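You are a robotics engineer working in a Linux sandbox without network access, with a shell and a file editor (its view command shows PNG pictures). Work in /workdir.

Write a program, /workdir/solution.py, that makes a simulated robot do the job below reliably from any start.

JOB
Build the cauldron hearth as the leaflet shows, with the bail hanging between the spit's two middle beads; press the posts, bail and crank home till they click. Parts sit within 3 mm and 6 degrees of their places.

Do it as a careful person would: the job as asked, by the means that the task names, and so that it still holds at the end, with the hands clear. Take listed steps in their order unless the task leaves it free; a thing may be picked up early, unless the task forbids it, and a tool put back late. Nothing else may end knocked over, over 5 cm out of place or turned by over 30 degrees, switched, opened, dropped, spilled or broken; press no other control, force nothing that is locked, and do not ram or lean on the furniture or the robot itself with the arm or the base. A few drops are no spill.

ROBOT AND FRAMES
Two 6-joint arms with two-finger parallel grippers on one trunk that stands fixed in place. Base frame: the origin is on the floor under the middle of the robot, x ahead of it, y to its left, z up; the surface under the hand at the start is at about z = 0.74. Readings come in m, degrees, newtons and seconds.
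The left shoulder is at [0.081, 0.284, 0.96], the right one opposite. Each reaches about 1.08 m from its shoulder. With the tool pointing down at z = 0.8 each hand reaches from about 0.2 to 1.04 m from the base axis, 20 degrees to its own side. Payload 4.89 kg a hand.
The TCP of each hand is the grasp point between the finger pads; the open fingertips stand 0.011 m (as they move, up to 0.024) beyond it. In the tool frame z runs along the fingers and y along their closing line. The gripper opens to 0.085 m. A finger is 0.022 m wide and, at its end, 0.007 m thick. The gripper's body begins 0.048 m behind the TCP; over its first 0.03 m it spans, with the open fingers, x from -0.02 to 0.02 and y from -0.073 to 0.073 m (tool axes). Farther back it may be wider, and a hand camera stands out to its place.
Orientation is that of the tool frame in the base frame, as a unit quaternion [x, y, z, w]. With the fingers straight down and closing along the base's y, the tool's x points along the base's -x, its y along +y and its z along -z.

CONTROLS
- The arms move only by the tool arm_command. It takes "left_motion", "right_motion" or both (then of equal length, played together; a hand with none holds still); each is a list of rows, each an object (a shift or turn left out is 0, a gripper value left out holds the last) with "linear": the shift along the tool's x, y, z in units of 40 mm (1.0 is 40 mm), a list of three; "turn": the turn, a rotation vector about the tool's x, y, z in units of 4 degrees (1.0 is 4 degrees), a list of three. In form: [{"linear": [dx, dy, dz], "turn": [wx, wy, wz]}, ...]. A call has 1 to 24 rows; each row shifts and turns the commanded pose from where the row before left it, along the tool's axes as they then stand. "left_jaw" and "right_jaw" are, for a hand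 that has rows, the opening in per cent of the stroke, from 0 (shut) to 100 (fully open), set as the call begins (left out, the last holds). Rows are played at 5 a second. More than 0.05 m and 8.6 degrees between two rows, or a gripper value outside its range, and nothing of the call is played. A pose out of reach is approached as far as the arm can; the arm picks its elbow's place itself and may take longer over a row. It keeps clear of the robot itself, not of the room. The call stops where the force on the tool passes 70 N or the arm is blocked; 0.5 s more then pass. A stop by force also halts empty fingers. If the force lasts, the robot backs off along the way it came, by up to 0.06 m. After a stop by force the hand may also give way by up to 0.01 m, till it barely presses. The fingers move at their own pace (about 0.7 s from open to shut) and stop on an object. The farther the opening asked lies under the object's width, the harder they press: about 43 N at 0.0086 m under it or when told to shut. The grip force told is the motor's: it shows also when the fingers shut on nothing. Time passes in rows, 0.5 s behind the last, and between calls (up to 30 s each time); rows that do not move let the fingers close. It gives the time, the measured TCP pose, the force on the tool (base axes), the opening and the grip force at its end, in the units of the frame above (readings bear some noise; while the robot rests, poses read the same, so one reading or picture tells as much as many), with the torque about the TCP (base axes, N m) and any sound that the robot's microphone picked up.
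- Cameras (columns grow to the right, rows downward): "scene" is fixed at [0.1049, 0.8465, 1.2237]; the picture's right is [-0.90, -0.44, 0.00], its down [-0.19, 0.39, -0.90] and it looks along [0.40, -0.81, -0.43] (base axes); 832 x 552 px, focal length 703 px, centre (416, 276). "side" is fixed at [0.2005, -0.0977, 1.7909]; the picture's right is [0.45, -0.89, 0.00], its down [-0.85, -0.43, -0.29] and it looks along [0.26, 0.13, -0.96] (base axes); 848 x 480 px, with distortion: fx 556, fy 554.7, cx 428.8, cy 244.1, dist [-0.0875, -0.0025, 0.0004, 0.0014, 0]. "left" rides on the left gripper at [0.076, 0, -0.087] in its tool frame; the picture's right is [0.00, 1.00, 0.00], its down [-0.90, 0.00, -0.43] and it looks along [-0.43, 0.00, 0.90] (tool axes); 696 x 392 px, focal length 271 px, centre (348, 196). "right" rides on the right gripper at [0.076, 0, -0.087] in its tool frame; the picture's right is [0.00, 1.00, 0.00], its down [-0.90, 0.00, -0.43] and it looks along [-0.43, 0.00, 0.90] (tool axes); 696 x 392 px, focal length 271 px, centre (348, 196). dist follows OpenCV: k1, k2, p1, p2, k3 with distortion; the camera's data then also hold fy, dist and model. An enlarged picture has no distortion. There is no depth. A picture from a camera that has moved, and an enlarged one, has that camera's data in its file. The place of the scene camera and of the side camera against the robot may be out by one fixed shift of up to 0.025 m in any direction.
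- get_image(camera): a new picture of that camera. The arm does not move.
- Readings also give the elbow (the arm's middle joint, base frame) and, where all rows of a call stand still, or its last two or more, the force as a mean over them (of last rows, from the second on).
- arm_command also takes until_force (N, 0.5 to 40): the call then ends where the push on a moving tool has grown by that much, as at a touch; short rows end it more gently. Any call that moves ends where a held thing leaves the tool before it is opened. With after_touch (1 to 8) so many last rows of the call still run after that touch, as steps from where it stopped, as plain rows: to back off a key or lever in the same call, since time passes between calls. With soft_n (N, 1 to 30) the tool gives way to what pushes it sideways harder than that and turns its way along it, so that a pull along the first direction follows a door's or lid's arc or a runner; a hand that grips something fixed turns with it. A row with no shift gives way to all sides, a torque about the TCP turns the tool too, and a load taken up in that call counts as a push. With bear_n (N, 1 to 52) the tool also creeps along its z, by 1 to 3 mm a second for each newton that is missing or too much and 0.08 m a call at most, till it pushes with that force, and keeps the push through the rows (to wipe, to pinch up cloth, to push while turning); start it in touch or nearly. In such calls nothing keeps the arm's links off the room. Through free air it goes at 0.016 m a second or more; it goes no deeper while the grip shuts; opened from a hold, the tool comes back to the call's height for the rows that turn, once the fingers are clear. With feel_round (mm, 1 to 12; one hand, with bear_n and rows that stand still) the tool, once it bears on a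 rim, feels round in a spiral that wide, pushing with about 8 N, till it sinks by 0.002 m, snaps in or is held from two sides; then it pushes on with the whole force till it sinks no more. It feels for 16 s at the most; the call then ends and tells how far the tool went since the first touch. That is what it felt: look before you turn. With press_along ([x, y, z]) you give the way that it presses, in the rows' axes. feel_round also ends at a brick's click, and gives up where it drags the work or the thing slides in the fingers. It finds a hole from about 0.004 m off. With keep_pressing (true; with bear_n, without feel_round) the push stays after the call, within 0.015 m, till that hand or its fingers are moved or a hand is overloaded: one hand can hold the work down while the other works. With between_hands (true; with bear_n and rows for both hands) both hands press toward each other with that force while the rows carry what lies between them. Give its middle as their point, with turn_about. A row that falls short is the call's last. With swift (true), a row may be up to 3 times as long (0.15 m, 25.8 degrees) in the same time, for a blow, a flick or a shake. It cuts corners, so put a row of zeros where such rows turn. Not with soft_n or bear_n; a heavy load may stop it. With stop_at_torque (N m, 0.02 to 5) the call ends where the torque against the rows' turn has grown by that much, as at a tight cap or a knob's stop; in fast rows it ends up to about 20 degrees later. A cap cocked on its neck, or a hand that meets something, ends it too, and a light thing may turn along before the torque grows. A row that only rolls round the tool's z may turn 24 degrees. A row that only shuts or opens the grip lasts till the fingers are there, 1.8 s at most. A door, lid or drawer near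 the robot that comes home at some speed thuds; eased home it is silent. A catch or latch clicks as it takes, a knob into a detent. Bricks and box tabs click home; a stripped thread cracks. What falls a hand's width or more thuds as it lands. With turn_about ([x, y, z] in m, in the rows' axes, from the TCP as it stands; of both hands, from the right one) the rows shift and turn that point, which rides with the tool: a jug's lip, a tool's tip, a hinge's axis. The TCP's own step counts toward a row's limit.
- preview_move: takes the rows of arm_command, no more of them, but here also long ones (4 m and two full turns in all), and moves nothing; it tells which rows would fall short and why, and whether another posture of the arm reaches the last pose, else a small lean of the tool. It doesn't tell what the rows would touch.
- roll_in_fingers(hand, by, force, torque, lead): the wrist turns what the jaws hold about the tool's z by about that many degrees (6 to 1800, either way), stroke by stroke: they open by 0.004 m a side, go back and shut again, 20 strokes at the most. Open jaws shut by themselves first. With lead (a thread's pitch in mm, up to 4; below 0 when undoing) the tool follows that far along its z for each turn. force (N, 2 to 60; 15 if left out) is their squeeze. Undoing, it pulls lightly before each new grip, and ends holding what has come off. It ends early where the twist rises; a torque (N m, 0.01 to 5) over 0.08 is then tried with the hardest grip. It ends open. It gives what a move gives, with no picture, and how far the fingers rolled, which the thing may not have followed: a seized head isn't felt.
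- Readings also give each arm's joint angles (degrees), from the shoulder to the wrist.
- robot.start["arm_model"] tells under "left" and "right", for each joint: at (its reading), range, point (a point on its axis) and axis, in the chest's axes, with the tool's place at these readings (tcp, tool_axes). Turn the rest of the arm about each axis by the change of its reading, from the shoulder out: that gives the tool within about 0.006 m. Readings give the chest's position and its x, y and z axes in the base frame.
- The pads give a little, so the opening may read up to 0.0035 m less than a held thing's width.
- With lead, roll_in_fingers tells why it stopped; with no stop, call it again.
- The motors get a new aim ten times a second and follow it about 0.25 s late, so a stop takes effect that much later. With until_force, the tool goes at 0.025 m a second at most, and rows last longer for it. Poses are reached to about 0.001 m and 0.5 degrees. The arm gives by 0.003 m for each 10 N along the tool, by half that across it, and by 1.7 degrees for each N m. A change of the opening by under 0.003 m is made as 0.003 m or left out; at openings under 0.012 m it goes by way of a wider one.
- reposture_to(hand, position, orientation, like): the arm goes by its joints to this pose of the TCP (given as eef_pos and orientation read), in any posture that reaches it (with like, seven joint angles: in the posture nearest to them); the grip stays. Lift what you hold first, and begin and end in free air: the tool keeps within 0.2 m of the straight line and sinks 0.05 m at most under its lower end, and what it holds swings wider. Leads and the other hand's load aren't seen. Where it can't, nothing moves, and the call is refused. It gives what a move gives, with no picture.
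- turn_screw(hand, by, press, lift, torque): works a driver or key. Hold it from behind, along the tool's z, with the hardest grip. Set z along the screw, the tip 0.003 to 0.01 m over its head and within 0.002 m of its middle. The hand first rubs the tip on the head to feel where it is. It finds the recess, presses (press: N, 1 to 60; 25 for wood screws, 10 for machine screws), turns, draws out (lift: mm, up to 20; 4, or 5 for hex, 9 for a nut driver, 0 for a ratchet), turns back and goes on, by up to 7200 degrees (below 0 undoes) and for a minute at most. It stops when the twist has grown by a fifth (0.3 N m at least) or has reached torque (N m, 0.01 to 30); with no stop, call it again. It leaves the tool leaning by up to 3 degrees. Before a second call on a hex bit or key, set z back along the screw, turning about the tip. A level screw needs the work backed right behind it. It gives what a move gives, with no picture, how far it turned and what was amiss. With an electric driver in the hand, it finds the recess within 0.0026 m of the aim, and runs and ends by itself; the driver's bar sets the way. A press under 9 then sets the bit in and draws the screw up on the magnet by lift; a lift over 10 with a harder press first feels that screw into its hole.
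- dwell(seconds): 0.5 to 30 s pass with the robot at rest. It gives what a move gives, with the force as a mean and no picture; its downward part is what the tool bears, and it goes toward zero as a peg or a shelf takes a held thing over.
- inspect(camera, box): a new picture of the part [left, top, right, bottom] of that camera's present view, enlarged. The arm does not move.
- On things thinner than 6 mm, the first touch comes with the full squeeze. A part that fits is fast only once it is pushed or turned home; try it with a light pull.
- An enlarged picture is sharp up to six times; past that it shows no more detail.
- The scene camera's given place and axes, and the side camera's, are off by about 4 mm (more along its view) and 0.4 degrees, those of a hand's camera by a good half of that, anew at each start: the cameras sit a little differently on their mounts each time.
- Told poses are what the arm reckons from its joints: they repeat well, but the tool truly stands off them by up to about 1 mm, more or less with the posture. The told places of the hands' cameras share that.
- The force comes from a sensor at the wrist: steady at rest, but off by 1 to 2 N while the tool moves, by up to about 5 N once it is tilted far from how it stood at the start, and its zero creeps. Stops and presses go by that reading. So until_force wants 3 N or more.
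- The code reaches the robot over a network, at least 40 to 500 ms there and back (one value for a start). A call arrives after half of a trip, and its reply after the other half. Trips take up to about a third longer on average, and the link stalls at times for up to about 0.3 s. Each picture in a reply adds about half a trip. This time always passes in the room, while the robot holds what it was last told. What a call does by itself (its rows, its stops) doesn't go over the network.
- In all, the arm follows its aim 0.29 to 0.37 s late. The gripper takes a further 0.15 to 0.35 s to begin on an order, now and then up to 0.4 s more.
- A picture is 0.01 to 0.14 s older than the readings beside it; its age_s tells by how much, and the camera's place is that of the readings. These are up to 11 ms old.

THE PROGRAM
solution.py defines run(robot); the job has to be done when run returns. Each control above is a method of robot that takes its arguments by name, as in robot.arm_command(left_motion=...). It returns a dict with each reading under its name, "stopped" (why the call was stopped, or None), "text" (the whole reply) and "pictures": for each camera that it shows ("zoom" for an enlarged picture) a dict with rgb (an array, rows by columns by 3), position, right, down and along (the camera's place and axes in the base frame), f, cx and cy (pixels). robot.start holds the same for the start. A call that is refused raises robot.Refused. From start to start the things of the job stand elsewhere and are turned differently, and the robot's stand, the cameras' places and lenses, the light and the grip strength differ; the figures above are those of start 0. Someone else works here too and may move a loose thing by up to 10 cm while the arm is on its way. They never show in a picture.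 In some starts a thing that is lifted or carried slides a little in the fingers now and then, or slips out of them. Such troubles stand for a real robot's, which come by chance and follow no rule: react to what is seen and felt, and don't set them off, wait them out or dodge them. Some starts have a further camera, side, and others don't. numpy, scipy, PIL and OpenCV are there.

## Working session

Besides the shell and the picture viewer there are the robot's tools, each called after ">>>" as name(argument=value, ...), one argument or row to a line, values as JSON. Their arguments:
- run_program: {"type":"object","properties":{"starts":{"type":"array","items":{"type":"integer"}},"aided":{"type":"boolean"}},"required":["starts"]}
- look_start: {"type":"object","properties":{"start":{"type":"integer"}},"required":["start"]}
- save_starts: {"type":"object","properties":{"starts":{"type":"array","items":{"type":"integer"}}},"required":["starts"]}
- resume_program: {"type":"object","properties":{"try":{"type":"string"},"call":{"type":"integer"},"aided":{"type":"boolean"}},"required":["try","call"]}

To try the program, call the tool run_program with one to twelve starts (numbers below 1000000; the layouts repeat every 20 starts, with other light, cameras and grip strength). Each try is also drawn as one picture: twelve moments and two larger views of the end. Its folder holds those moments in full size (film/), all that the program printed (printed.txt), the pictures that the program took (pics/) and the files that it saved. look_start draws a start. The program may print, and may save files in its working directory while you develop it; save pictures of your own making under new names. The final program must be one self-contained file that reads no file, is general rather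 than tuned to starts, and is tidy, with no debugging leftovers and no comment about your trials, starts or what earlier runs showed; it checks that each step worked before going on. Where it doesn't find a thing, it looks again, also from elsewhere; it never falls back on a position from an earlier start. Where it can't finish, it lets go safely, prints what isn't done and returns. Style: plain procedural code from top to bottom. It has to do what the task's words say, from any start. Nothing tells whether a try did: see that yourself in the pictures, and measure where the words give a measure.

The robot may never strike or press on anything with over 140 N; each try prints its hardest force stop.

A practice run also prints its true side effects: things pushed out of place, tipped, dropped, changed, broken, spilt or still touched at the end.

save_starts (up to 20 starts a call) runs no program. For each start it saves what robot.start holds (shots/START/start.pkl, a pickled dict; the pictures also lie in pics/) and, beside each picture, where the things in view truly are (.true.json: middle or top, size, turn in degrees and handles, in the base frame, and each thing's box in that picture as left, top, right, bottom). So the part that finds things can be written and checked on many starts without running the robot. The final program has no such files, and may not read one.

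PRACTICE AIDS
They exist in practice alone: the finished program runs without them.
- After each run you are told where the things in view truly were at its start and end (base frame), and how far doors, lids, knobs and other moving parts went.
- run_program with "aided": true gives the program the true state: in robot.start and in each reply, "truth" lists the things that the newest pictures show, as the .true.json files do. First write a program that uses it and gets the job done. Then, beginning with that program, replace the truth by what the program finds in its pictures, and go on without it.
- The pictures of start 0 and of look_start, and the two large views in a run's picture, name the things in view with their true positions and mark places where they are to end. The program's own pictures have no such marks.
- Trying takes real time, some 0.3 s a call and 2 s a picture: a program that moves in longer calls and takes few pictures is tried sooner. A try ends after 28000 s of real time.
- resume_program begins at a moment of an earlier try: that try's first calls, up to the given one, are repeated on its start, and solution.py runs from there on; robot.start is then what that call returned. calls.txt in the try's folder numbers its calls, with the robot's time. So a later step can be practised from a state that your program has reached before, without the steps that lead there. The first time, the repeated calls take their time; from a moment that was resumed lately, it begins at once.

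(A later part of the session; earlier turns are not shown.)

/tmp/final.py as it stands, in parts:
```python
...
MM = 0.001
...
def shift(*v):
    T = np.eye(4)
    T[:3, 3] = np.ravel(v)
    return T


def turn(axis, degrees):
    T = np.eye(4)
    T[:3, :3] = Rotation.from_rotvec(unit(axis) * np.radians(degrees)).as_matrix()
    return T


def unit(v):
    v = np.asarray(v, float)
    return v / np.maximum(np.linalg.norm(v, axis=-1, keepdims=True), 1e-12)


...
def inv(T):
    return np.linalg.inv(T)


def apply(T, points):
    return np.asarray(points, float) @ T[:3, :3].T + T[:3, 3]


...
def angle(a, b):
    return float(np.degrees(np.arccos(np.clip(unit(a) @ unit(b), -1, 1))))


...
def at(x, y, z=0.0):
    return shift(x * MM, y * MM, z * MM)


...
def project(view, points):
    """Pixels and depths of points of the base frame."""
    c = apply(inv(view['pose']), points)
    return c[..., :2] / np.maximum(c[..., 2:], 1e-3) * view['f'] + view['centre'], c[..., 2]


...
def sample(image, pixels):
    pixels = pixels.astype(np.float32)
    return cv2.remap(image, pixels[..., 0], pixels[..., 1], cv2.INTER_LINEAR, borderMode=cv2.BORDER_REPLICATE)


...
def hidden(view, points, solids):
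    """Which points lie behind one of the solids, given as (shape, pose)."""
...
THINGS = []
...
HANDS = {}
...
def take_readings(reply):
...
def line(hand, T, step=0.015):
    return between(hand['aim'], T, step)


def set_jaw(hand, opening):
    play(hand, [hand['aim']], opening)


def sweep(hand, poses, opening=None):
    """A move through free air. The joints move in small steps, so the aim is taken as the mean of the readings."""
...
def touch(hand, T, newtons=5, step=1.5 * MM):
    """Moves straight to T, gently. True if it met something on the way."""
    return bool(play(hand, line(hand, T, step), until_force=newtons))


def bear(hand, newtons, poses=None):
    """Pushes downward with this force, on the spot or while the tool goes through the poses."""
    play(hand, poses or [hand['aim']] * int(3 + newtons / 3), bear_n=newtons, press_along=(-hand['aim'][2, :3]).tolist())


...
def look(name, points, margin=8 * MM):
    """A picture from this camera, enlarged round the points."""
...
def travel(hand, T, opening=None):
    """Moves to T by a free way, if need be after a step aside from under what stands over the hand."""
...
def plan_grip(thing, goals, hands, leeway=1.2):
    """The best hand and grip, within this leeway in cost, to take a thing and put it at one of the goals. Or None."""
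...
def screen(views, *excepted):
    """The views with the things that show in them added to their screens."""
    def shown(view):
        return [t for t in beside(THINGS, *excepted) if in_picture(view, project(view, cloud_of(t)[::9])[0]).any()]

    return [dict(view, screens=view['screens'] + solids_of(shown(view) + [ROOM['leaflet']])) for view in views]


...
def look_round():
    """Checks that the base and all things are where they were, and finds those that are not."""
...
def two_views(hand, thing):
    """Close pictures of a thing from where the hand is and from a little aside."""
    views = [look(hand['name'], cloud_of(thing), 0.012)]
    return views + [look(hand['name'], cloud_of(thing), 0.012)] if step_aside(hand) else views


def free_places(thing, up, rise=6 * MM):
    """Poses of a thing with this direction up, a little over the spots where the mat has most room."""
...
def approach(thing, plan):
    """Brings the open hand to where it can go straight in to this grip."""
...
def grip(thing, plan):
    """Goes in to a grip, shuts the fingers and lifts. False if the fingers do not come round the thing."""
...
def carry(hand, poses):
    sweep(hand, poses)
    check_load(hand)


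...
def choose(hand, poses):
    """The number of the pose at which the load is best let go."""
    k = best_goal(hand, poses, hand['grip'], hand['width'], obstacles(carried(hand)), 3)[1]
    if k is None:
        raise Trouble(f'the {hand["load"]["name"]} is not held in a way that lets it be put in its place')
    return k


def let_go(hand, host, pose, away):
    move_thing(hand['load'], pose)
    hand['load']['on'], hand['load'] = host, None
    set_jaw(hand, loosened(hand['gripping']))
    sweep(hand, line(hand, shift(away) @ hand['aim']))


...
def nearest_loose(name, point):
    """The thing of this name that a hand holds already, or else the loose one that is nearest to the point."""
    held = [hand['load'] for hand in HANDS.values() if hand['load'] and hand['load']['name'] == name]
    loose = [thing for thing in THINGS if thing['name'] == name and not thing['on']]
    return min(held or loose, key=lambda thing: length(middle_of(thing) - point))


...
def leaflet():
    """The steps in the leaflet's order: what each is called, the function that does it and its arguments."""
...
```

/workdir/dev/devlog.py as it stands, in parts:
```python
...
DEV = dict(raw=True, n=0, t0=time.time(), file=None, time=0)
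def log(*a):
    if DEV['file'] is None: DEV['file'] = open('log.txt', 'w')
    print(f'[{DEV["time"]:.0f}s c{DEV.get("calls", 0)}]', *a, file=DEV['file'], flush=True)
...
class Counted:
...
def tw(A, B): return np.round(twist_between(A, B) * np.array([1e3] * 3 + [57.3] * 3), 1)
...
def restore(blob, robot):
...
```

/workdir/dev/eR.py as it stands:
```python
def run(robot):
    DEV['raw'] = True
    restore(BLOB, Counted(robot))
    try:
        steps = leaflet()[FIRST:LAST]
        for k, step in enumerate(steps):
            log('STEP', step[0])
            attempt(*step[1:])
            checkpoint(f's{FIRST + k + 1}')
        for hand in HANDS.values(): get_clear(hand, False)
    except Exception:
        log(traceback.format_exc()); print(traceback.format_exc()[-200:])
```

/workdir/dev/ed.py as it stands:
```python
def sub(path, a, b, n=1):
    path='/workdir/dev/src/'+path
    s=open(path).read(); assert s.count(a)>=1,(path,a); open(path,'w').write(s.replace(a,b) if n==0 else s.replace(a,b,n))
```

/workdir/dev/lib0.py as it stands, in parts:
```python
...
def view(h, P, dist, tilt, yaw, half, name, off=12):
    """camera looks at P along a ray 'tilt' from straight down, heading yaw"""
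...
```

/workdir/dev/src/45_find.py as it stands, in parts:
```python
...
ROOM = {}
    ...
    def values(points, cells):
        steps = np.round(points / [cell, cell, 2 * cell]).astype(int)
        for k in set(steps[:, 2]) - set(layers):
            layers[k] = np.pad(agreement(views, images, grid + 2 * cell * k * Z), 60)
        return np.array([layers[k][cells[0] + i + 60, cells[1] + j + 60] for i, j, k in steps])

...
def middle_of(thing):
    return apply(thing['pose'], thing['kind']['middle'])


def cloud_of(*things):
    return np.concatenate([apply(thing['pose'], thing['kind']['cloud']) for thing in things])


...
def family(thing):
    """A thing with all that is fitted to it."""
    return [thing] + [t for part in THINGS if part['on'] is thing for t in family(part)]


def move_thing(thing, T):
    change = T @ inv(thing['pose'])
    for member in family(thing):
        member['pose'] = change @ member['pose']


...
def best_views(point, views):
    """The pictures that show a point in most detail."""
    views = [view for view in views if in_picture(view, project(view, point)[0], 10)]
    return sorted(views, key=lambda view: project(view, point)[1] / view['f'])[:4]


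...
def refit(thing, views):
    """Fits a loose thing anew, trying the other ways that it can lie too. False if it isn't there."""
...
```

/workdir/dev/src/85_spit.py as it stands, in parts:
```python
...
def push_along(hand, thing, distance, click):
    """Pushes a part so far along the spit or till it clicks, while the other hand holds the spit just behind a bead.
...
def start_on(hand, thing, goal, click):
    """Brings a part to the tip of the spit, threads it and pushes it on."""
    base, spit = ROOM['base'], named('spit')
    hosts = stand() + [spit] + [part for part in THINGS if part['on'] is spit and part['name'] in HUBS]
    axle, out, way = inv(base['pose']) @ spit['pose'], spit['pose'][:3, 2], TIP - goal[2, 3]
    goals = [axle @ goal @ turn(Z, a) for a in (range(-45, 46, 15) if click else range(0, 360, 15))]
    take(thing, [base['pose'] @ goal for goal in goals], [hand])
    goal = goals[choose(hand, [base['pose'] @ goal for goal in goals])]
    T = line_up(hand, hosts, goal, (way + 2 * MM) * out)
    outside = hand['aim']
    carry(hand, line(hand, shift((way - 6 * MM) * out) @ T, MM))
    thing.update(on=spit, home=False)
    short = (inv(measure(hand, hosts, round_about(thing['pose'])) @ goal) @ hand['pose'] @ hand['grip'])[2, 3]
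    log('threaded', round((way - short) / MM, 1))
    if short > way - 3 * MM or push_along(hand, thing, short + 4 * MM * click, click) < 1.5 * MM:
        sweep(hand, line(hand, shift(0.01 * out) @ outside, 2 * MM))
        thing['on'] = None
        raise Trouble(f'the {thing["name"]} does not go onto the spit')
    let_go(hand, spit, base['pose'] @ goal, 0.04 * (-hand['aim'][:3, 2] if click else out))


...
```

```bash
cd /workdir/dev; cp -r src old/src_034b; python3 - <<'E'
from ed import sub
sub('85_spit.py', '''    """Brings a part to the tip of the spit, threads it and pushes it on."""''', '''    """Brings a part to the tip of the spit and threads it. A gear is pushed on; the crank is left to hang short of its click."""''')
sub('85_spit.py', '''    carry(hand, line(hand, shift((way - 6 * MM) * out) @ T, MM))''', '''    carry(hand, line(hand, shift((way - (7.5 if click else 6) * MM) * out) @ T, MM))''')
sub('85_spit.py', '''    if short > way - 3 * MM or push_along(hand, thing, short + 4 * MM * click, click) < 1.5 * MM:''', '''    if short > way - 3 * MM or not click and push_along(hand, thing, short, click) < 1.5 * MM:''')
E
./mks 034_start121 s17 17; sed -n '/^def shows_hole/,$p' src/45_find.py; grep -n "def hidden" -A22 src/*.py | head -40
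```

```text
2301 ../solution.py
[1177s c632] CHECKPOINT s17
agent 164697 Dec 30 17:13 
def shows_hole(T, views):
    """Whether the upper side of a level stone is dark in the middle, as it is when the stone lies upside down."""
    spots = apply(T, MM * np.array([ring(radius, 15 * (T[2, 2] > 0)) for radius in (1.2, 4.8)]))
    levels = [np.median(sample(view['lab'][..., 0], project(view, spots)[0]), axis=1) for view in best_views(T[:3, 3], views)]
    return any(inner < 0.7 * outer for inner, outer in levels[:2])


def refit(thing, views):
    """Fits a loose thing anew, trying the other ways that it can lie too. False if it isn't there."""
    entry = thing['kind']
    trials = [examine(entry, thing['pose'], views, entry['symmetry'] > 0)]
    if trials[0][0] < 0.72 and 'holder' not in entry:
        trials.append(examine_leaning(entry, thing['pose'], views, family(thing)))
        if max(score for score, _ in trials) < 0.68 and colour_share(entry, trials[0][1], views) > 0.1:
            place = shift(apply(trials[0][1], entry['centre']))
            trials += [examine(entry, place @ spin @ resting(entry, up), views)
                       for up in entry['rests'] for spin in ways_round(entry, up, 30)]
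    score, T = max(trials, key=lambda trial: trial[0])
    if thing['name'] == 'stone' and abs(T[2, 2]) > 0.95 and (T[2, 2] < 0) != shows_hole(T, views):
        T = examine(entry, T @ at(0, 0, 15) @ turn(X, 180), views)[1]
    share = colour_share(entry, T, views)
    there = share > (0.15 if 'holder' in entry else 0.06) and score + 0.4 * min(share, 0.5) > 0.52
    log('refit', thing['name'], round(score, 2), round(share, 2), 'moved', (apply(T, entry['centre']) - apply(thing['pose'], entry['centre'])) / MM, 'tilt', round(angle(T[:3, 2], Z), 1), len(trials), 'LEANS' * (len(trials) > 1 and T is trials[1][1]))
    snap('refit_' + thing['name'], views if len(views) < 4 else [], [dict(form=entry['form'], pose=T)])
    if there:
        move_thing(thing, T)
    return there
src/40_fit.py:35:def hidden(view, points, solids):
src/40_fit.py-36-    """Which points lie behind one of the solids, given as (shape, pose)."""
src/40_fit.py-37-    pixels, depth = project(view, points)
src/40_fit.py-38-    out = np.zeros(len(points), bool)
src/40_fit.py-39-    for form, T in solids:
src/40_fit.py-40-        uv, z = project(view, apply(T, form['points']))
src/40_fit.py-41-        faces = form['faces'][facing(form, T, view) & (z[form['faces']] > 0.01).all(1)]
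src/40_fit.py-42-        corners = uv[faces]
src/40_fit.py-43-        low, high = corners.min(1), corners.max(1)
src/40_fit.py-44-        i, j = np.nonzero((pixels[:, :1] >= low[:, 0]) & (pixels[:, :1] <= high[:, 0])
src/40_fit.py-45-                          & (pixels[:, 1:] >= low[:, 1]) & (pixels[:, 1:] <= high[:, 1]))
src/40_fit.py-46-        a, b, c = corners[j].transpose(1, 0, 2)
src/40_fit.py-47-        shares = np.c_[side_of(b, c, pixels[i]), side_of(c, a, pixels[i]), side_of(a, b, pixels[i])]
src/40_fit.py-48-        shares /= np.minimum(shares.sum(1, keepdims=True), -1e-12)
src/40_fit.py-49-        nearness = (shares / z[faces[j]]).sum(1)
src/40_fit.py-50-        out[i[(shares > 0).all(1) & (nearness * (depth[i] - 0.4 * MM) > 1)]] = True
src/40_fit.py-51-    return out
src/40_fit.py-52-
src/40_fit.py-53-
src/40_fit.py-54-def outline(view, form, T, others=(), count=260):
src/40_fit.py-55-    """Points on the visible edges of a shape: its frame's coordinates and each edge's normal in the picture."""
src/40_fit.py-56-    front = facing(form, T, view)[form['beside']]
src/40_fit.py-57-    shown = (front[:, 0] != front[:, 1]) | (form['sharp'] & front.any(1))
```

>>> resume_program(
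  try="034_start121",
  call=632,
)

```text
start 121: the program ran to its end; ended at 1178 s after 0 calls; force stops 0; side effects: none; picture: runs/035_start121/film.png
truly, at the start (base frame, m): hearth base middle [0.482, -0.021, 0.757], turned -88.0 degrees; fire light middle [0.605, 0.288, 0.762], turned -104.0 degrees; hearth stone middle [0.308, 0.312, 0.753], turned 152.0 degrees; hearth stone middle [0.52, 0.249, 0.753], turned 86.0 degrees; hearth stone middle [0.589, 0.238, 0.753], turned -179.0 degrees; hearth stone middle [0.346, 0.173, 0.753], turned 165.0 degrees; hearth stone middle [0.634, 0.221, 0.753], turned -163.0 degrees; small pumpkin middle [0.364, 0.113, 0.758], turned -10.0 degrees; small pumpkin middle [0.464, 0.134, 0.758], turned 57.0 degrees; toy broom middle [0.55, 0.206, 0.792], turned -88.0 degrees; headstone middle [0.548, 0.271, 0.771], turned -88.0 degrees; lugged cauldron middle [0.458, -0.197, 0.769], turned 2.0 degrees; potion plug middle [0.373, -0.262, 0.77], turned 62.0 degrees; beaded spit middle [0.348, -0.038, 0.762], turned -178.0 degrees; big spit gear middle [0.31, -0.182, 0.751], turned 179.0 degrees; little spit gear middle [0.471, -0.373, 0.751], turned -6.0 degrees
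truly, at the end (base frame, m): hearth base middle [0.482, -0.021, 0.757], turned -88.0 degrees; fire light middle [0.482, -0.021, 0.773], turned -134.0 degrees; hearth stone middle [0.495, -0.055, 0.769], turned -157.0 degrees; hearth stone middle [0.492, 0.014, 0.769], turned 2.0 degrees; hearth stone middle [0.452, -0.001, 0.769], turned 161.0 degrees; hearth stone middle [0.518, -0.019, 0.769], turned 162.0 degrees; hearth stone middle [0.453, -0.043, 0.769], turned 150.0 degrees; small pumpkin middle [0.439, -0.099, 0.774], turned -17.0 degrees; small pumpkin middle [0.433, 0.053, 0.774], turned 48.0 degrees; toy broom middle [0.525, 0.056, 0.808], turned -110.0 degrees; headstone middle [0.533, -0.091, 0.777], turned -88.0 degrees; lugged cauldron middle [0.481, -0.021, 0.828], turned 2.0 degrees; potion plug middle [0.482, -0.021, 0.84], turned 94.0 degrees; beaded spit middle [0.482, -0.033, 0.894], turned 6.0 degrees; big spit gear middle [0.485, -0.102, 0.893], turned 2.0 degrees; little spit gear middle [0.485, -0.113, 0.893], turned -178.0 degrees
e'], named('cauldron')
                                   ~~~~~^^^^^^^^^^^^
  File "solution.py", line 1868, in named
    return next(thing for thing in THINGS if thing['name'] == name)
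StopIteration
```

```bash
cd /workdir/dev; grep -n "def best_views" -A12 src/*.py; grep -n "def screen" -A12 src/*.py; cat src/60_plan.py | sed -n 1,175p
```

```text
src/45_find.py:242:def best_views(point, views):
src/45_find.py-243-    """The pictures that show a point in most detail."""
src/45_find.py-244-    views = [view for view in views if in_picture(view, project(view, point)[0], 10)]
src/45_find.py-245-    return sorted(views, key=lambda view: project(view, point)[1] / view['f'])[:4]
src/45_find.py-246-
src/45_find.py-247-
src/45_find.py-248-def colour_share(entry, T, views):
src/45_find.py-249-    """How much of a thing at T has its colour in the pictures, of what they show of it."""
src/45_find.py-250-    seen = [sample(likeness(view, entry['colour']), project(view, apply(T, entry['core']))[0][None]).mean((0, 1))
src/45_find.py-251-            for view in best_views(apply(T, entry['middle']), views)]
src/45_find.py-252-    coloured, shown = np.mean(seen or [(0.0, 1.0)], axis=0)
src/45_find.py-253-    return coloured / max(shown, 0.3)
src/45_find.py-254-
src/70_survey.py:14:def screen(views, *excepted):
src/70_survey.py-15-    """The views with the things that show in them added to their screens."""
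src/70_survey.py-16-    def shown(view):
src/70_survey.py-17-        return [t for t in beside(THINGS, *excepted) if in_picture(view, project(view, cloud_of(t)[::9])[0]).any()]
src/70_survey.py-18-
src/70_survey.py-19-    return [dict(view, screens=view['screens'] + solids_of(shown(view) + [ROOM['leaflet']])) for view in views]
src/70_survey.py-20-
src/70_survey.py-21-
src/70_survey.py-22-def scan(hand, offset):
src/70_survey.py-23-    """Pictures of the hand's half of the table from high above."""
src/70_survey.py-24-    views, (rows, columns) = [], CAMERAS[hand['name']]['first']['rgb'].shape[:2]
src/70_survey.py-25-    height = HIGH + 0.05 * bool(hand['load'])
src/70_survey.py-26-    for x, y in ((0.68, 0.36), (0.51, 0.36), (0.34, 0.36), (0.34, 0.12), (0.51, 0.12), (0.68, 0.12)):


# ---------------------------------------------------------------- planning moves and grips

HIGH = 1.12


def hand_boxes(width, spread):
    """Boxes (low and high corner, tool frame) round the half of the hand at y > 0, as it opens from width by spread."""
    tip, inner, outer = fingertip(width) / MM, width / 2 / MM, (width + spread) / 2 / MM
    return MM * np.array([[(-11, inner, tip - 38), (11, outer + 6.6, tip)],
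                          [(-9.3, inner, tip - 46), (9.3, outer + 13.5, tip - 6.7)],
                          [(-20, inner, tip - 62), (20, outer + 36, tip - 33)],
                          [(-25, inner, -92), (25, 80, tip - 47)],
                          [(-25, 0, -100), (25, 50, -48)],
                          [(-46, 0, -200), (46, 46, -76)],
                          [(-62, 0, -130), (108, 24, -75)],
                          [(-70, 0, -310), (70, 70, -175)]])


def obstacles(without=()):
    """Points on all that stands above the ground, apart from these things."""
    points = np.concatenate([cloud_of(ROOM['leaflet'], ROOM['base'], *beside(THINGS, *without))] + ROOM['holders'])
    return cKDTree(points[points[:, 2] > ground(points) + 1.5 * MM])


def clearance(T, boxes, around, load=None):
    """How far the hand at T, with its load (points in the tool's frame), is from the obstacles and from the ground."""
    local = apply(inv(T), around.data)
    local[:, 1] = abs(local[:, 1])
    local = local[((local > boxes.min((0, 1)) - 0.03) & (local < boxes.max((0, 1)) + 0.03)).all(1)][:, None]
    gap = np.linalg.norm(np.maximum(np.maximum(boxes[:, 0] - local, local - boxes[:, 1]), 0), axis=2).min(initial=0.03)
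    shares = np.indices((3, 3, 2)).reshape(3, -1).T[:, None] / [2, 2, 1]
    points = (boxes[:, 0] + shares * (boxes[:, 1] - boxes[:, 0])).reshape(-1, 3)
    points = apply(T, np.r_[points, points * [1, -1, 1]])
    if load is not None:
        gap = min(gap, around.query(apply(T, load), distance_upper_bound=0.03)[0].min())
        points = np.r_[points, apply(T, load)]
    return gap, (points[:, 2] - ground(points)).min()


def carried(hand):
    """What the hand holds, with all that hangs on it."""
    return family(hand['load']) if hand['load'] else []


def raised(T, z):
    return shift(0, 0, z - T[2, 3]) @ T


def route(hand, T, opening, step=0.045):
    """Poses from where the tool is to T, by the lowest way that is free. None if there is none.

    A load is carried higher by as much as it may sag in the fingers.
    """
    start, end, here = hand['joints'], joints_for(hand, T, spare=2), hand['pose']
    if end is None:
        return None
    misfit = twist_between(forward(hand, start)[0], here)
    shares = np.linspace(0, 1, int(max(abs(end - start).max() / 6, length((T - here)[:3, 3]) / 0.025)) + 2)
    arc = [nudged(forward(hand, start + (end - start) * s)[0], misfit * (1 - s)) for s in shares[:-1]] + [T]
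    aside = unit(np.cross((T - here)[:3, 3], Z))
    boxes = hand_boxes(min(hand['width'], opening), abs(hand['width'] - opening))
    around, load = obstacles(carried(hand)), None
    if hand['load']:
        move_thing(hand['load'], here @ hand['grip'])
        load = apply(inv(here), cloud_of(*carried(hand))[::3])
    least = min([MM] + [0.5 * min(clearance(P, boxes, around, load)) for P in (here, T)])

    def free(P):
        need = min([0.013] + [least + 0.3 * length((P - corner)[:2, 3]) for corner in (here, T)])
        return min(clearance(P, boxes, around, load)) >= need

    def through(corners):
        legs = [(A, B) for A, B in zip([here] + corners, corners + [T]) if length(twist_between(A, B)) > 1e-5]
        if all(free(P) for A, B in legs[::-1] for P in between(A, B, 0.015)) and reachable(hand, corners):
            return [P for A, B in legs for P in between(A, B, step, 180 * step)] or [T]
        return None

    bulges = (0, 0.06, -0.06, 0.12, -0.12) if length((T - here)[:2, 3]) > 0.05 else (0,)
    ways = [(level, bulge) for level in np.arange(min(here[2, 3], T[2, 3]), HIGH + 0.08, 0.02) for bulge in bulges]
    for level, bulge in sorted(ways, key=lambda way: way[0] + abs(way[1]) * (0.15 if hand['load'] else 5)):
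        corners = [shift(aside * bulge * min(1, 1.4 * np.sin(np.pi * s))) @ raised(P, max(P[2, 3], level)) for s, P in zip(shares, arc)]
        poses = through(corners)
        if poses:
            return len(carried(hand)) == 1 and through([shift(hand['sag'] * Z) @ P for P in corners]) or poses
    return None


def reachable(hand, poses):
    joints = hand['joints']
    for T in poses:
        joints = joints_for(hand, T, joints, 0)
        if joints is None:
            return False
    return True


def travel(hand, T, opening=None):
    """Moves to T by a free way, if need be after a step aside from under what stands over the hand."""
    step, width = (0.045, 0.03, 0.012)[min(2, len(carried(hand)))], hand['width'] if opening is None else opening
    poses = route(hand, T, width, step)
    spots = [shift(0.08 * bearing(a)) @ hand['pose'] for a in range(0, 360, 45)]
    for spot in [] if poses else sorted(spots, key=lambda spot: -length(spot[:3, 3] - middle_of(ROOM['base']))):
        aside = route(hand, spot, hand['width'], step)
        if aside:
            sweep(hand, aside)
            poses = route(hand, T, width, step)
            break
    if poses is None:
        hand['barred'] += [] if hand['load'] else [T]
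        raise Trouble(f'the {hand["name"]} hand has no free way')
    sweep(hand, poses, opening)
    if length(twist_between(hand['pose'], T)) > 0.005:
        settle(hand, T)


def parking(hand):
    return shift(0.62, 0.56 * hand['side'], HIGH) @ DOWN


def park(hand):
    if length(twist_between(hand['pose'], parking(hand))) > 0.02:
        travel(hand, parking(hand))


def hold(point, width, depth, spins=(0,), lean=0, swing=168, ways=None, cost=0.0, roll=0):
    """Grips round a point (mm) of a part: the fingers close along its y, rolled about x or spun about z, and reach depth beyond it.

    They lean about the closing line, by up to swing degrees more or less.
    ways: (lean, depth, the pads' offset sideways, cost) for each grip.
    """
    pads = [(depth * share, offset, 4 * (1 - share) ** 2 + abs(offset) / 12) for share in (1, 0.6, 0.25) for offset in (0, 6, -6)]
    pads += [(min(1.5, depth), side * (11 - min(1.5, depth)), 4) for side in (1, -1)]
    ways = ways or [(lean + a, deep, offset, extra + min(abs(a) / 40, 1.3) ** 2)
                    for a in range(-swing, swing + 1, 12) for deep, offset, extra in pads]
    return [dict(tool=at(*point) @ turn(X, roll) @ turn(Z, spin) @ turn(Y, a) @ DOWN @ at(offset, 0, deep - fingertip(width * MM) / MM),
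                 width=width * MM, cost=cost + extra) for spin in spins for a, deep, offset, extra in ways]


def across_crank(side, skew):
    """Grips on the hub and the handle of a crank that lies on this side, its arm sloping down by skew degrees."""
    point = np.array([20.8, 0, 12]) - 12.1 * bearing(side * skew)
    return sum((hold(point, 30.6, 2.2, (side * (90 + skew) + spin,), lean, 48, cost=abs(skew - 10) / 12)
                for spin, lean in ((0, 90), (180, -90))), [])


def round_wire(point, slope):
    """Grips from all sides on one leg of the bail, which leans by so many degrees at this point."""
    ways = [(lean + a, depth, 0, 10 + abs(a) / 20 - depth / 3) for lean in (90, -90) for a in (0, 20, -20) for depth in (0.2, 3)]
    return [dict(grip, tool=at(*point) @ turn(Y, slope) @ grip['tool'])
            for grip in hold((0, 0, 0), 2.8, 0, range(0, 360, 30), ways=ways)]


def fits_round(name, grip):
    """Whether the hand meets the part with nothing but the faces of its pads."""
    local, boxes = apply(inv(grip['tool']), KINDS[name]['cloud'])[:, None], hand_boxes(grip['width'], 8 * MM)
    local[..., 1] = abs(local[..., 1])
    return not ((local > boxes[:, 0] + MM) & (local < boxes[:, 1] - MM)).all(2).any()


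GRIPS = {name: [grip for grip in grips if fits_round(name, grip)] for name, grips in {
    'light': hold((0, 0, 10), 35.6, 4),
    'stone': hold((0, 0, 7.5), 21.6, 5) + hold((0, 0, 4.5), 21.4, 3, cost=2),
    'pumpkin': hold((0, 0, 9.5), 27.2, 5.5),
    'broom': hold((0, 0, 62), 4.8, 12) + [grip for z in (55, 80, 42) for grip in hold((0, 0, z), 4.8, 3, cost=1 + (z != 55))],
    'headstone': hold((0, 0, 26), 6, 12) + hold((0, 0, 22), 28, 3, (90,), cost=2) + hold((0, 0, 8), 28, 3, (90,), cost=3)
    + hold((0, 0, 15.3), 49.7, 3, cost=4, roll=90),
    'post': hold((0, 0, 124), 6, 12) + hold((0, 0, 90), 6, 8, cost=2)
    + [grip for z in (90, 65, 108, 38) for grip in hold((0, 0, z), 16.4 - z / 50, 2.4, (90,), cost=2 + abs(z - 90) / 25)],
    'full cauldron': hold((0, 0, 85), 2.8, 10) + hold((0, 0, 22), 56.8, 8, range(0, 180, 30), cost=3) + hold((0, 0, 33), 73, 5, (90,), cost=4),
    'plug': hold((0, 0, 40.5), 14, 3.5, (0, 30), swing=12) + hold((0, 0, 19), 38.8, 8, (0, 15, 30, 45), cost=2),
    'bail': hold((0, 0, 56), 2.8, 10) + hold((0, 0, 20), 66.8, 5, (90,), cost=2)
    + [grip for x in (16, -16) for grip in hold((x, 0, 44), 2.8, 4, cost=2)]
    + hold((0, 0, 20), 66.8, 0, (90,), ways=[(a + b, 0.2, 10.8 * np.sign(a), 6) for a in (32, -32, 44, -44) for b in (90, -90)])
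```

```bash
cd /workdir/dev; python3 - <<'E'
s=open('eR.py').read()
s=s.replace("""        steps = leaflet()[FIRST:LAST]
""","""        full = [t for t in THINGS if t['name'] == 'full cauldron']
        for t in full: t['name'] = 'cauldron'
        steps = leaflet()[FIRST:LAST]
        for t in full: t['name'] = 'full cauldron'
""")
open('eR.py','w').write(s)
E
grep -n "7.5 if click" src/85_spit.py; ./mks 034_start121 s17 17
```

```text
177:    carry(hand, line(hand, shift((way - (7.5 if click else 6) * MM) * out) @ T, MM))
2304 ../solution.py
[1177s c632] CHECKPOINT s17
agent 164861 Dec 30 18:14 
```

>>> resume_program(
  try="034_start121",
  call=632,
)

```text
start 121: the program ran to its end; ended at 1398 s after 97 calls; force stops 0; side effects: none; picture: runs/036_start121/film.png
truly, at the start (base frame, m): hearth base middle [0.482, -0.021, 0.757], turned -88.0 degrees; fire light middle [0.605, 0.288, 0.762], turned -104.0 degrees; hearth stone middle [0.308, 0.312, 0.753], turned 152.0 degrees; hearth stone middle [0.52, 0.249, 0.753], turned 86.0 degrees; hearth stone middle [0.589, 0.238, 0.753], turned -179.0 degrees; hearth stone middle [0.346, 0.173, 0.753], turned 165.0 degrees; hearth stone middle [0.634, 0.221, 0.753], turned -163.0 degrees; small pumpkin middle [0.364, 0.113, 0.758], turned -10.0 degrees; small pumpkin middle [0.464, 0.134, 0.758], turned 57.0 degrees; toy broom middle [0.55, 0.206, 0.792], turned -88.0 degrees; headstone middle [0.548, 0.271, 0.771], turned -88.0 degrees; lugged cauldron middle [0.458, -0.197, 0.769], turned 2.0 degrees; potion plug middle [0.373, -0.262, 0.77], turned 62.0 degrees; beaded spit middle [0.348, -0.038, 0.762], turned -178.0 degrees; big spit gear middle [0.31, -0.182, 0.751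], turned 179.0 degrees; little spit gear middle [0.471, -0.373, 0.751], turned -6.0 degrees
truly, at the end (base frame, m): hearth base middle [0.482, -0.021, 0.757], turned -88.0 degrees; fire light middle [0.482, -0.021, 0.773], turned -134.0 degrees; hearth stone middle [0.495, -0.055, 0.769], turned -157.0 degrees; hearth stone middle [0.492, 0.014, 0.769], turned 2.0 degrees; hearth stone middle [0.452, -0.001, 0.769], turned 161.0 degrees; hearth stone middle [0.518, -0.019, 0.769], turned 162.0 degrees; hearth stone middle [0.453, -0.043, 0.769], turned 150.0 degrees; small pumpkin middle [0.439, -0.098, 0.774], turned -17.0 degrees; small pumpkin middle [0.433, 0.053, 0.774], turned 48.0 degrees; toy broom middle [0.525, 0.057, 0.808], turned -110.0 degrees; headstone middle [0.533, -0.091, 0.777], turned -88.0 degrees; lugged cauldron middle [0.482, -0.02, 0.828], turned 2.0 degrees; potion plug middle [0.483, -0.02, 0.84], turned 93.0 degrees; beaded spit middle [0.482, -0.032, 0.894], turned -179.0 degrees; big spit gear middle [0.484, -0.101, 0.893], turned 2.0 degrees; little spit gear middle [0.485, -0.112, 0.893], turned -178.0 degrees
```

```bash
cd /workdir; cut -c1-150 runs/036_start121/log.txt | grep -v "measure_\|sits_" | head -50
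```

```text
[0s c632] STEP crank
[1186s c636] refit crank 0.84 0.64 moved [-0.701  0.036  0.01 ] tilt 89.7 1 
[1188s c637] grip crank right cost 2.94 tilt 0 [ 0.529 -0.2    0.771] in part [ 0.174 -0.985 -0.   ] 0.030600000000000002
[1195s c641] floor [ 0.3 -0.2 -2.2  0.1  0.1 -0.1] [-0.8 -0.9  0.6]
[1198s c643] closed 0.0308 39.1 [-0.88 -0.78  0.19] [ 0.087 -0.092 -1.135]
[1255s c669] threaded 9.1
[1272s c677] SITS spit [-0.6  0.1  0.2 -0.3  4.8 -0.1]
[1283s c681] SITS crank [ 0.3 -1.2 -0.8 -1.9 48.  -0.1]
[1283s c681] ON SPIT crank 1.2 -3.0 False
[1316s c690]   push 11.2 [-0.1 -0.  -0.1] [0. 0. 0.] 0.0 False
[1318s c691]   push 9.9 [ 0.6  0.  -0.1] [0. 0. 0.] -0.0 False
[1319s c692]   push 8.4 [-0.5 -0.  -0. ] [ 0.  -0.1  0. ] 1.0 False
[1320s c693]   push 8.6 [-0.1 -0.  -0.2] [ 0.2 -1.4 -0.1] 5.5 False
[1322s c694]   push 8.3 [ 0.2  0.  -0.2] [-0.2 -1.5 -0.2] 10.6 False
[1323s c695]    SOUND heard: snap ['stopped', 'text', 'time_s', 'heard', 'pictures']
[1323s c695]   push 6.9 [-0.  -0.  -0.2] [ 0.2 -1.6 -0.6] 14.8 True
[1348s c709] SITS spit [-0.2  1.3  0.1 -0.3  5.2 -0.4]
[1348s c711] SITS crank [ 0.5  0.  -0.7  0.5 -6.5  0.2]
[1348s c711] ON SPIT crank -0.0 3.4 True
[1366s c714] hub 0.0141 [-0.2  -0.28  0.24]
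[1376s c720] SITS spit [-0.1  1.   0.1 -0.3  5.9 -0.4]
[1376s c722] SITS crank [ 0.4  0.1 -0.7  0.3 -0.3  0.2]
[1376s c722] ON SPIT crank -0.1 0.4 True
[1376s c722] CHECKPOINT s18
```

View /workdir/runs/036_start121/film.png

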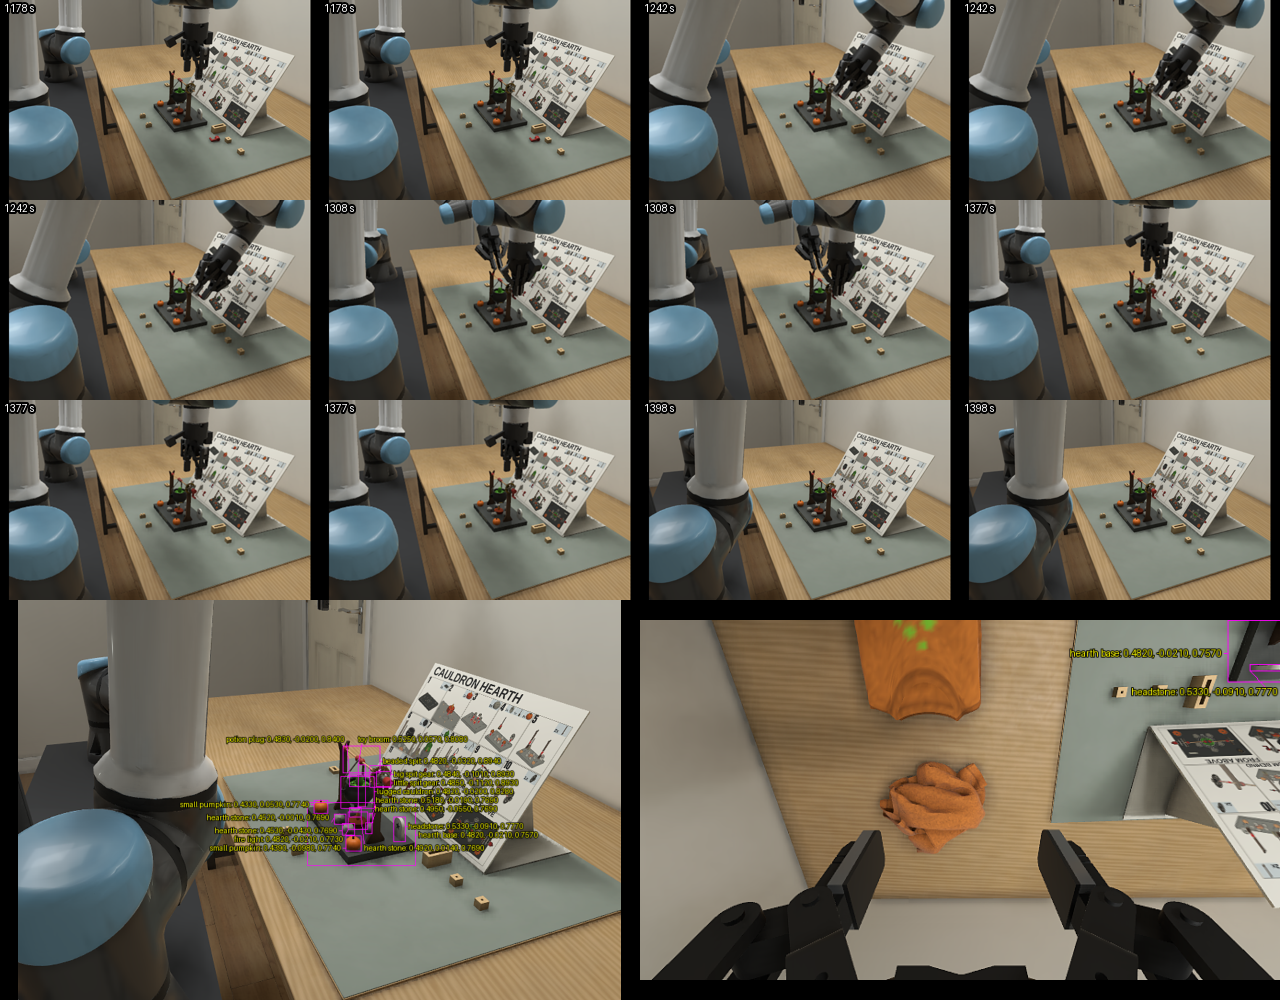

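```bash
cd /workdir/dev; sed -n '176,$p' src/60_plan.py; cat devlog.py | head -90; grep -n "CHECKPOINT\|put down\|TROUBLE\|refit stone" ../runs/034_start131/log.txt | cut -c1-140 | sed -n 8,40p
```

```text
    + round_wire((32, 0, 4), 0) + round_wire((32, 0, 14), 0) + round_wire((26, 0, 32.4), -41) + round_wire((14, 0, 46.2), -41),
    'spit': hold((0, 0, 93), 3.3, 0, (180,), ways=[(-75, 7, 0, 0), (-90, 7, 0, 1), (-75, 2.5, 0, 2), (-90, 4, 0, 3)])
    + [grip for z in (93, 78, 35, -35, -75) for grip in hold((0, 0, z), 3.3, 3, cost=5 + 2 * (z != 93))],
    'big gear': hold((0, 0, 3), 10.8, 0, ways=[(34, 0, 11, 0)]) + hold((0, 0, 1.2), 36.6, 4, lean=6, cost=4) + hold((0, 0, 7), 10.8, 3.5, swing=48, cost=2),
    'little gear': hold((0, 0, 3), 10.4, 0, ways=[(34, 0, 11, 0)]) + hold((0, 0, 1.2), 24.6, 4, cost=4) + hold((0, 0, 7), 10.4, 3.5, swing=48, cost=2),
    'crank': [grip for side in (1, -1) for skew in (10, 22, -2) for grip in across_crank(side, skew)]
    + hold((8.5, 0, 2), 31, 3, (90, -90), cost=3)
    + [grip for roll in (0, 90, -90) for grip in hold((0, 0, 7), 14, 4, (0, 180), swing=48, cost=3, roll=roll)],
}.items()}


def alike(name, step=15):
    """The turns about its z that leave a thing as it was."""
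    symmetry = KINDS[name]['symmetry']
    return [turn(Z, a) for a in np.arange(0, 360, 360 / symmetry if symmetry else step)]


def way_out(T):
    """The direction nearest to up in which the open fingers slide off what they held."""
    return unit(Z - T[2, 1] * T[:3, 1])


def tilt_cost(rise):
    """What speaks against a tool whose z axis has this upward part."""
    tilt = np.degrees(np.arccos(np.clip(-rise, -1, 1)))
    return (tilt / 35) ** 2 if tilt < 66 else np.inf


def best_of(hand, options, boxes, around, spare=6):
    """The cost and the number of the best of these options, each a pose of the tool and the way to get clear of it.

    spare: the degrees that the joints have to have left; the room that the hand needs grows with it.
    """
    best, least = (np.inf, None), MM * np.array([0.1 * spare, 0.4 * spare - 1.8])
    for k, (T, away) in enumerate(options):
        if tilt_cost(T[2, 2]) >= best[0]:
            continue
        room = clearance(T, boxes, around)
        cost = tilt_cost(T[2, 2]) + 2 * max(0, 1 - room[0] / 0.008)
        joints = joints_for(hand, T, spare=spare) if (room > least).all() and cost < best[0] else None
        if joints is not None:
            cost += 0.3 * (joints[5] / 120) ** 2 + abs(joints[5] - hand['joints'][5]) / 400 + max(0, 36 - joints[2]) / 3
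            if cost < best[0] and joints_for(hand, shift(away) @ T, joints, spare) is not None and all(
                    (clearance(shift(away * share) @ T, boxes, around) > least).all() for share in (0.25, 0.5, 1)):
                best = (cost, k)
    return best


def loosened(width):
    return max(width + 6 * MM, 14 * MM)


def best_goal(hand, goals, grip, width, around, spare=6):
    """The cost and the number of the goal at which a thing with this pose in the tool is best let go."""
    options = [(T @ inv(grip), 0.03 * (T[:3, 2] if T[2, 3] > ROOM['table'] + 0.1 else Z)) for T in goals]
    return best_of(hand, options, hand_boxes(width, loosened(width) - width), around, spare)


def plan_grip(thing, goals, hands, leeway=1.2):
    """The best hand and grip, within this leeway in cost, to take a thing and put it at one of the goals. Or None."""
    around, best, plans = obstacles(family(thing)), dict(cost=np.inf), []
    level = turn(Z, 0 if thing['kind']['symmetry'] else heading(thing['pose'][2, :3]))
    poses = [thing['pose'] @ level @ spin for spin in alike(thing['name'])]
    ups = [np.array([T[2, :3] for T in group]) for group in (poses, goals)]
    for grip in GRIPS[thing['name']]:
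        least = sum(tilt_cost((up @ grip['tool'][:3, 2]).min()) for up in ups)
        for hand in hands:
            cost = grip['cost'] + max(0, -8 * hand['side'] * (middle_of(thing) - middle_of(ROOM['base']))[1])
            plans.append(dict(grip, cost=cost, least=cost + least, hand=hand))
    for plan in sorted(plans, key=lambda plan: plan['least']):
        if plan['least'] == np.inf or 'hand' in best and plan['least'] + leeway >= best['cost']:
            break
        hand, width = plan['hand'], plan['width']
        options = [(T @ plan['tool'], 0.045 * way_out(T @ plan['tool'])) for T in poses]
        cost, k = best_of(hand, options, hand_boxes(width, loosened(width + 4 * MM) - width), around)
        cost += plan['cost']
        if cost < best['cost']:
            cost += best_goal(hand, goals, inv(plan['tool']), width, around)[0]
        if cost < best['cost']:
            best = dict(plan, cost=cost, pose=options[k][0], goals=goals)
    return best if 'hand' in best else None

import pickle, time, traceback
np.set_printoptions(precision=3, suppress=True, linewidth=220)
DEV = dict(raw=True, n=0, t0=time.time(), file=None, time=0)
def log(*a):
    if DEV['file'] is None: DEV['file'] = open('log.txt', 'w')
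    print(f'[{DEV["time"]:.0f}s c{DEV.get("calls", 0)}]', *a, file=DEV['file'], flush=True)
def text(reply):
    known = ('left_', 'right_', 'chest', 'time_s', 'left joints', 'right joints')
    return ' / '.join(l for l in reply['text'].split('\n') if not l.startswith(known)).replace("the force on the tool changed by as much as was asked; the commanded pose now lies on the row's line, as far along as the tool got", 'touch')
def keep(name, view, **extra):
    pickle.dump(dict(view, lab=None, camera=dict(cast=view['camera'].get('cast'), correction=view['camera']['correction']), **extra), open(name + '.pkl', 'wb'))
    return view
def snap(name, views, bodies):
    ims = []
    if not views: return
    for view in views:
        im = (255 * (view['rgb'][..., ::-1] / 255.) ** 0.75).astype(np.uint8).copy()
        for k, b in enumerate(bodies):
            loc, _ = outline(view, b['form'], b['pose'], [(o['form'], o['pose']) for o in bodies if o is not b], count=300)
            for u, v in project(view, apply(b['pose'], loc))[0]:
                cv2.circle(im, (int(round(u)), int(round(v))), 1, [(255, 0, 0), (255, 0, 255), (0, 160, 0), (255, 255, 0)][k % 4], -1)
        if im.shape[0] != 392: im = cv2.resize(im, None, fx=392 / im.shape[0], fy=392 / im.shape[0], interpolation=cv2.INTER_AREA)
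        ims.append(im)
    DEV['n'] += 1
    tag = f'{DEV["n"]:03d}_{name.replace(" ", "")}'
    cv2.imwrite(tag + '.jpg', np.hstack(ims), [cv2.IMWRITE_JPEG_QUALITY, 88])
    if DEV.get('raw'):
        pickle.dump(dict(views=[dict(v, lab=None, camera=dict(cast=v['camera'].get('cast'))) for v in views], poses=[b['pose'] for b in bodies],
                         hands={n: {k: h[k] for k in ('pose', 'width')} for n, h in HANDS.items()}), open(tag + '.pkl', 'wb'))
class Counted:
    def __init__(self, robot): self.r, self.start, self.Refused = robot, robot.start, robot.Refused
    def __getattr__(self, name):
        def call(**kw):
            reply = getattr(self.r, name)(**kw)
            DEV['text'] = text(reply) if name == 'arm_command' else ''
            DEV['grip'] = (reply.get('left_gripper_force'), reply.get('right_gripper_force'))
            DEV['calls'] = DEV.get('calls', 0) + 1; DEV['time'] = reply.get('time_s', DEV['time'])
            if reply.get('stopped') and 'changed by as much' not in reply['stopped']: log('   STOP', text(reply))
            elif name == 'arm_command' and ('heard' in reply['text'] or 'sound' in reply['text'] or 'click' in reply['text'] or 'thud' in reply['text']): log('   SOUND', text(reply), [k for k in reply if not k.startswith(('left', 'right', 'chest'))])
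            return reply
        return call
def tw(A, B): return np.round(twist_between(A, B) * np.array([1e3] * 3 + [57.3] * 3), 1)
def checkpoint(tag):
    cams = {n: dict(c, first=dict(c['first'], camera=None, lab=None, rgb=c['first']['rgb'].shape)) for n, c in CAMERAS.items()}
    room = dict(ROOM, holders=[np.float32(h) for h in ROOM['holders']])
    with open(f'state_{tag}.pkl', 'wb') as f:
        p = pickle.Pickler(f); p.persistent_id = lambda o: next((n for n, e in all_kinds().items() if e is o), None) if type(o) is dict else None
        p.dump(dict(calls=DEV.get('calls', 0), ROOM=room, THINGS=THINGS, HANDS=HANDS, CAMERAS=cams, clicked=STATE.get('clicked')))
    log('CHECKPOINT', tag)
def restore(blob, robot):
    import base64, zlib
    import io
    u = pickle.Unpickler(io.BytesIO(zlib.decompress(base64.b64decode(blob)))); u.persistent_load = lambda n: all_kinds()[n]
    s = u.load(); STATE['clicked'] = s['clicked']
    STATE['robot'] = robot
    ROOM.update(s['ROOM']); THINGS.extend(s['THINGS']); HANDS.update(s['HANDS']); CAMERAS.update(s['CAMERAS'])
    for c in CAMERAS.values(): c['first'].update(rgb=np.zeros(c['first']['rgb'], np.uint8), camera=c)
    DEV['calls'] = s['calls']
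def all_kinds(): return dict(KINDS, **{n + '_bare': e['bare'] for n, e in KINDS.items() if 'bare' in e})
46:[360s c169] CHECKPOINT s4
48:[383s c177] refit stone 0.73 0.57 moved [-0.835  0.417  1.252] tilt 29.4 1 
51:[400s c186] put down stone [0.49  0.126 0.752] tilt 0 tool 12
53:[421s c197] refit stone 0.54 0.67 moved [1.038 0.515 0.006] tilt 0.0 16 
61:[459s c219] CHECKPOINT s5
63:[478s c224] refit stone 0.72 0.48 moved [-0.554 -1.301  3.541] tilt 171.9 1 
64:[487s c228] refit stone 0.71 0.33 moved [0.161 0.461 0.051] tilt 18.1 16 
68:[520s c240] put down stone [0.589 0.205 0.762] tilt 90 tool 42
70:[556s c253] refit stone 0.81 0.82 moved [-7.537 10.235 -2.5  ] tilt 180.0 16 
71:[573s c258] refit stone 0.7 0.32 moved [ 0.733 -0.482 -0.005] tilt 180.0 2 
74:[586s c264] put down stone [0.462 0.278 0.762] tilt 90 tool 42
76:[627s c277] refit stone 0.2 0.07 moved [-11.858   1.935  -0.004] tilt 92.9 2 
77:[627s c277] TROUBLE the stone is not where it was ['attempt', 'fit_in', 'take']
91:[680s c309] refit stone 0.37 0.74 moved [-0.345 14.741 -0.046] tilt 90.2 16 
96:[723s c316] refit stone 0.59 0.37 moved [ 1.823  0.495 -2.448] tilt 180.0 16 
97:[735s c320] refit stone 0.64 0.25 moved [ 0.748 -0.005  0.   ] tilt 179.9 16 
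100:[752s c326] put down stone [0.488 0.12  0.762] tilt 90 tool 42
102:[789s c336] refit stone 0.08 0.08 moved [-9.869  5.267 -0.02 ] tilt 92.6 2 
103:[789s c336] TROUBLE the stone is not where it was ['attempt', 'fit_in', 'take']
117:[843s c368] refit stone 0.02 0.07 moved [-10.601   3.706  -0.01 ] tilt 92.1 2 
123:[879s c372] refit stone 0.6 0.72 moved [-0.247  0.605  1.127] tilt 180.0 16 
124:[892s c376] refit stone 0.65 0.27 moved [ 0.605 -0.115  0.022] tilt 179.9 16 
127:[911s c384] put down stone [0.493 0.14  0.762] tilt 90 tool 42
129:[951s c400] refit stone 0.06 0.09 moved [-7.838 -5.426 -0.018] tilt 92.7 2 
130:[951s c400] TROUBLE the stone is not where it was ['attempt', 'fit_in', 'take']
144:[1007s c433] refit stone 0.13 0.1 moved [-10.7    -6.541  -0.017] tilt 91.2 2 
150:[1047s c440] refit stone 0.58 0.69 moved [0.329 0.077 1.117] tilt 180.0 16 
151:[1060s c444] refit stone 0.65 0.29 moved [ 0.738 -0.694  0.02 ] tilt 179.9 16 
154:[1077s c450] put down stone [0.492 0.16  0.762] tilt 90 tool 42
156:[1109s c460] refit stone 0.25 0.09 moved [-16.     -1.767  -0.009] tilt 92.7 16 
157:[1109s c460] TROUBLE the stone is not where it was ['attempt', 'fit_in', 'take']
171:[1172s c496] refit stone 0.06 0.07 moved [-9.572 -2.071 -0.005] tilt 92.6 2 
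177:[1213s c502] refit stone 0.6 0.72 moved [ 0.113 -0.371  1.113] tilt 180.0 16 
```

```bash
cd /workdir/dev; python3 - <<'E'
from ed import sub
sub('45_find.py', '''    levels = [np.median(sample(view['lab'][..., 0], project(view, spots)[0]), axis=1) for view in best_views(T[:3, 3], views)]
''', '''    levels = [np.median(sample(view['lab'][..., 0], project(view, spots)[0]), axis=1) for view in best_views(T[:3, 3], views)
              if not hidden(view, np.concatenate(spots), view['screens']).any()]
''')
E
cat > e13.py <<'E'
def pick(thing, places):
    hands = list(HANDS.values())
    for _ in range(3):
        plan = plan_grip(thing, places, hands)
        hand = plan['hand']
        approach(thing, plan)
        if not refit(thing, screen(two_views(hand, thing), *family(thing))):
            look_round(); continue
        plan = plan_grip(thing, places, [hand])
        approach(thing, plan)
        if grip(thing, plan): return hand
def check(hand, thing):
    sweep(hand, line(hand, at(0, 0, 25) @ hand['aim']))
    ok = refit(thing, screen([look(hand['name'], cloud_of(thing), 0.03)] + two_views(hand, thing), *family(thing)))
    log('RESULT', ok, round(angle(thing['pose'][:3, 2], Z)))
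def run(robot):
    DEV['raw'] = True
    restore(BLOB, Counted(robot))
    take_readings(robot.start)
    for hand in HANDS.values(): hand.update(aim=hand['pose'], readings=0)
    try:
        look_round()
        thing = nearest_loose('stone', middle_of(ROOM['base']))
        plan = plan_grip(thing, free_places(thing, thing['pose'][2, :3]), list(HANDS.values()))
        approach(thing, plan); refit(thing, screen(two_views(plan['hand'], thing), *family(thing)))
        for newtons, under, dist in VARIANTS:
            if thing['pose'][2, 2] > 0:
                log('STILL UPRIGHT')
            places = free_places(thing, Z * np.sign(thing['pose'][2, 2]))
            hand = pick(thing, places)
            place = places[choose(hand, places)]
            T = place @ inv(hand['grip'])
            travel(hand, at(0, 0, 18) @ T)
            touch(hand, at(0, 0, -9) @ T, 3, 3 * MM)
            w = hand['width']
            if under: set_jaw(hand, w - under * MM)
            log('VARIANT', newtons, under, dist, 'tool', round(angle(T[:3, 2], -Z)), tw(T, hand['pose']), w, hand['width'], hand['squeeze'], hand['force'])
            way = unit(np.cross(T[:3, 1], Z))
            start = hand['pose']
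            for k in range(4):
                bear(hand, newtons, line(hand, shift(way * dist * MM / 4) @ hand['aim'], MM))
                log('  roll', tw(start, hand['pose']), hand['width'], hand['squeeze'], hand['force'])
            move_thing(thing, hand['pose'] @ hand['grip'])
            let_go(hand, None, shift(apply(thing['pose'], thing['kind']['middle']) * [1, 1, 0] + (place[2, 3] - 0.006 - 0.015 * (place[2, 2] < 0)) * Z) @ (np.eye(4) if place[2, 2] < 0 else at(0, 0, 15) @ turn(X, 180)), 0.04 * Z)
            check(hand, thing)
    except Exception:
        log(traceback.format_exc()); print(traceback.format_exc()[-200:])
E
echo "VARIANTS = [(12, 1.0, 30), (12, 1.0, 30), (20, 0, 30), (20, 0, 30)]" > /tmp/v.py; ./mkr 034_start131 s5 "/tmp/v.py e13.py"
```

```text
2337 ../solution.py
[459s c219] CHECKPOINT s5
agent 166459 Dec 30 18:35 
```

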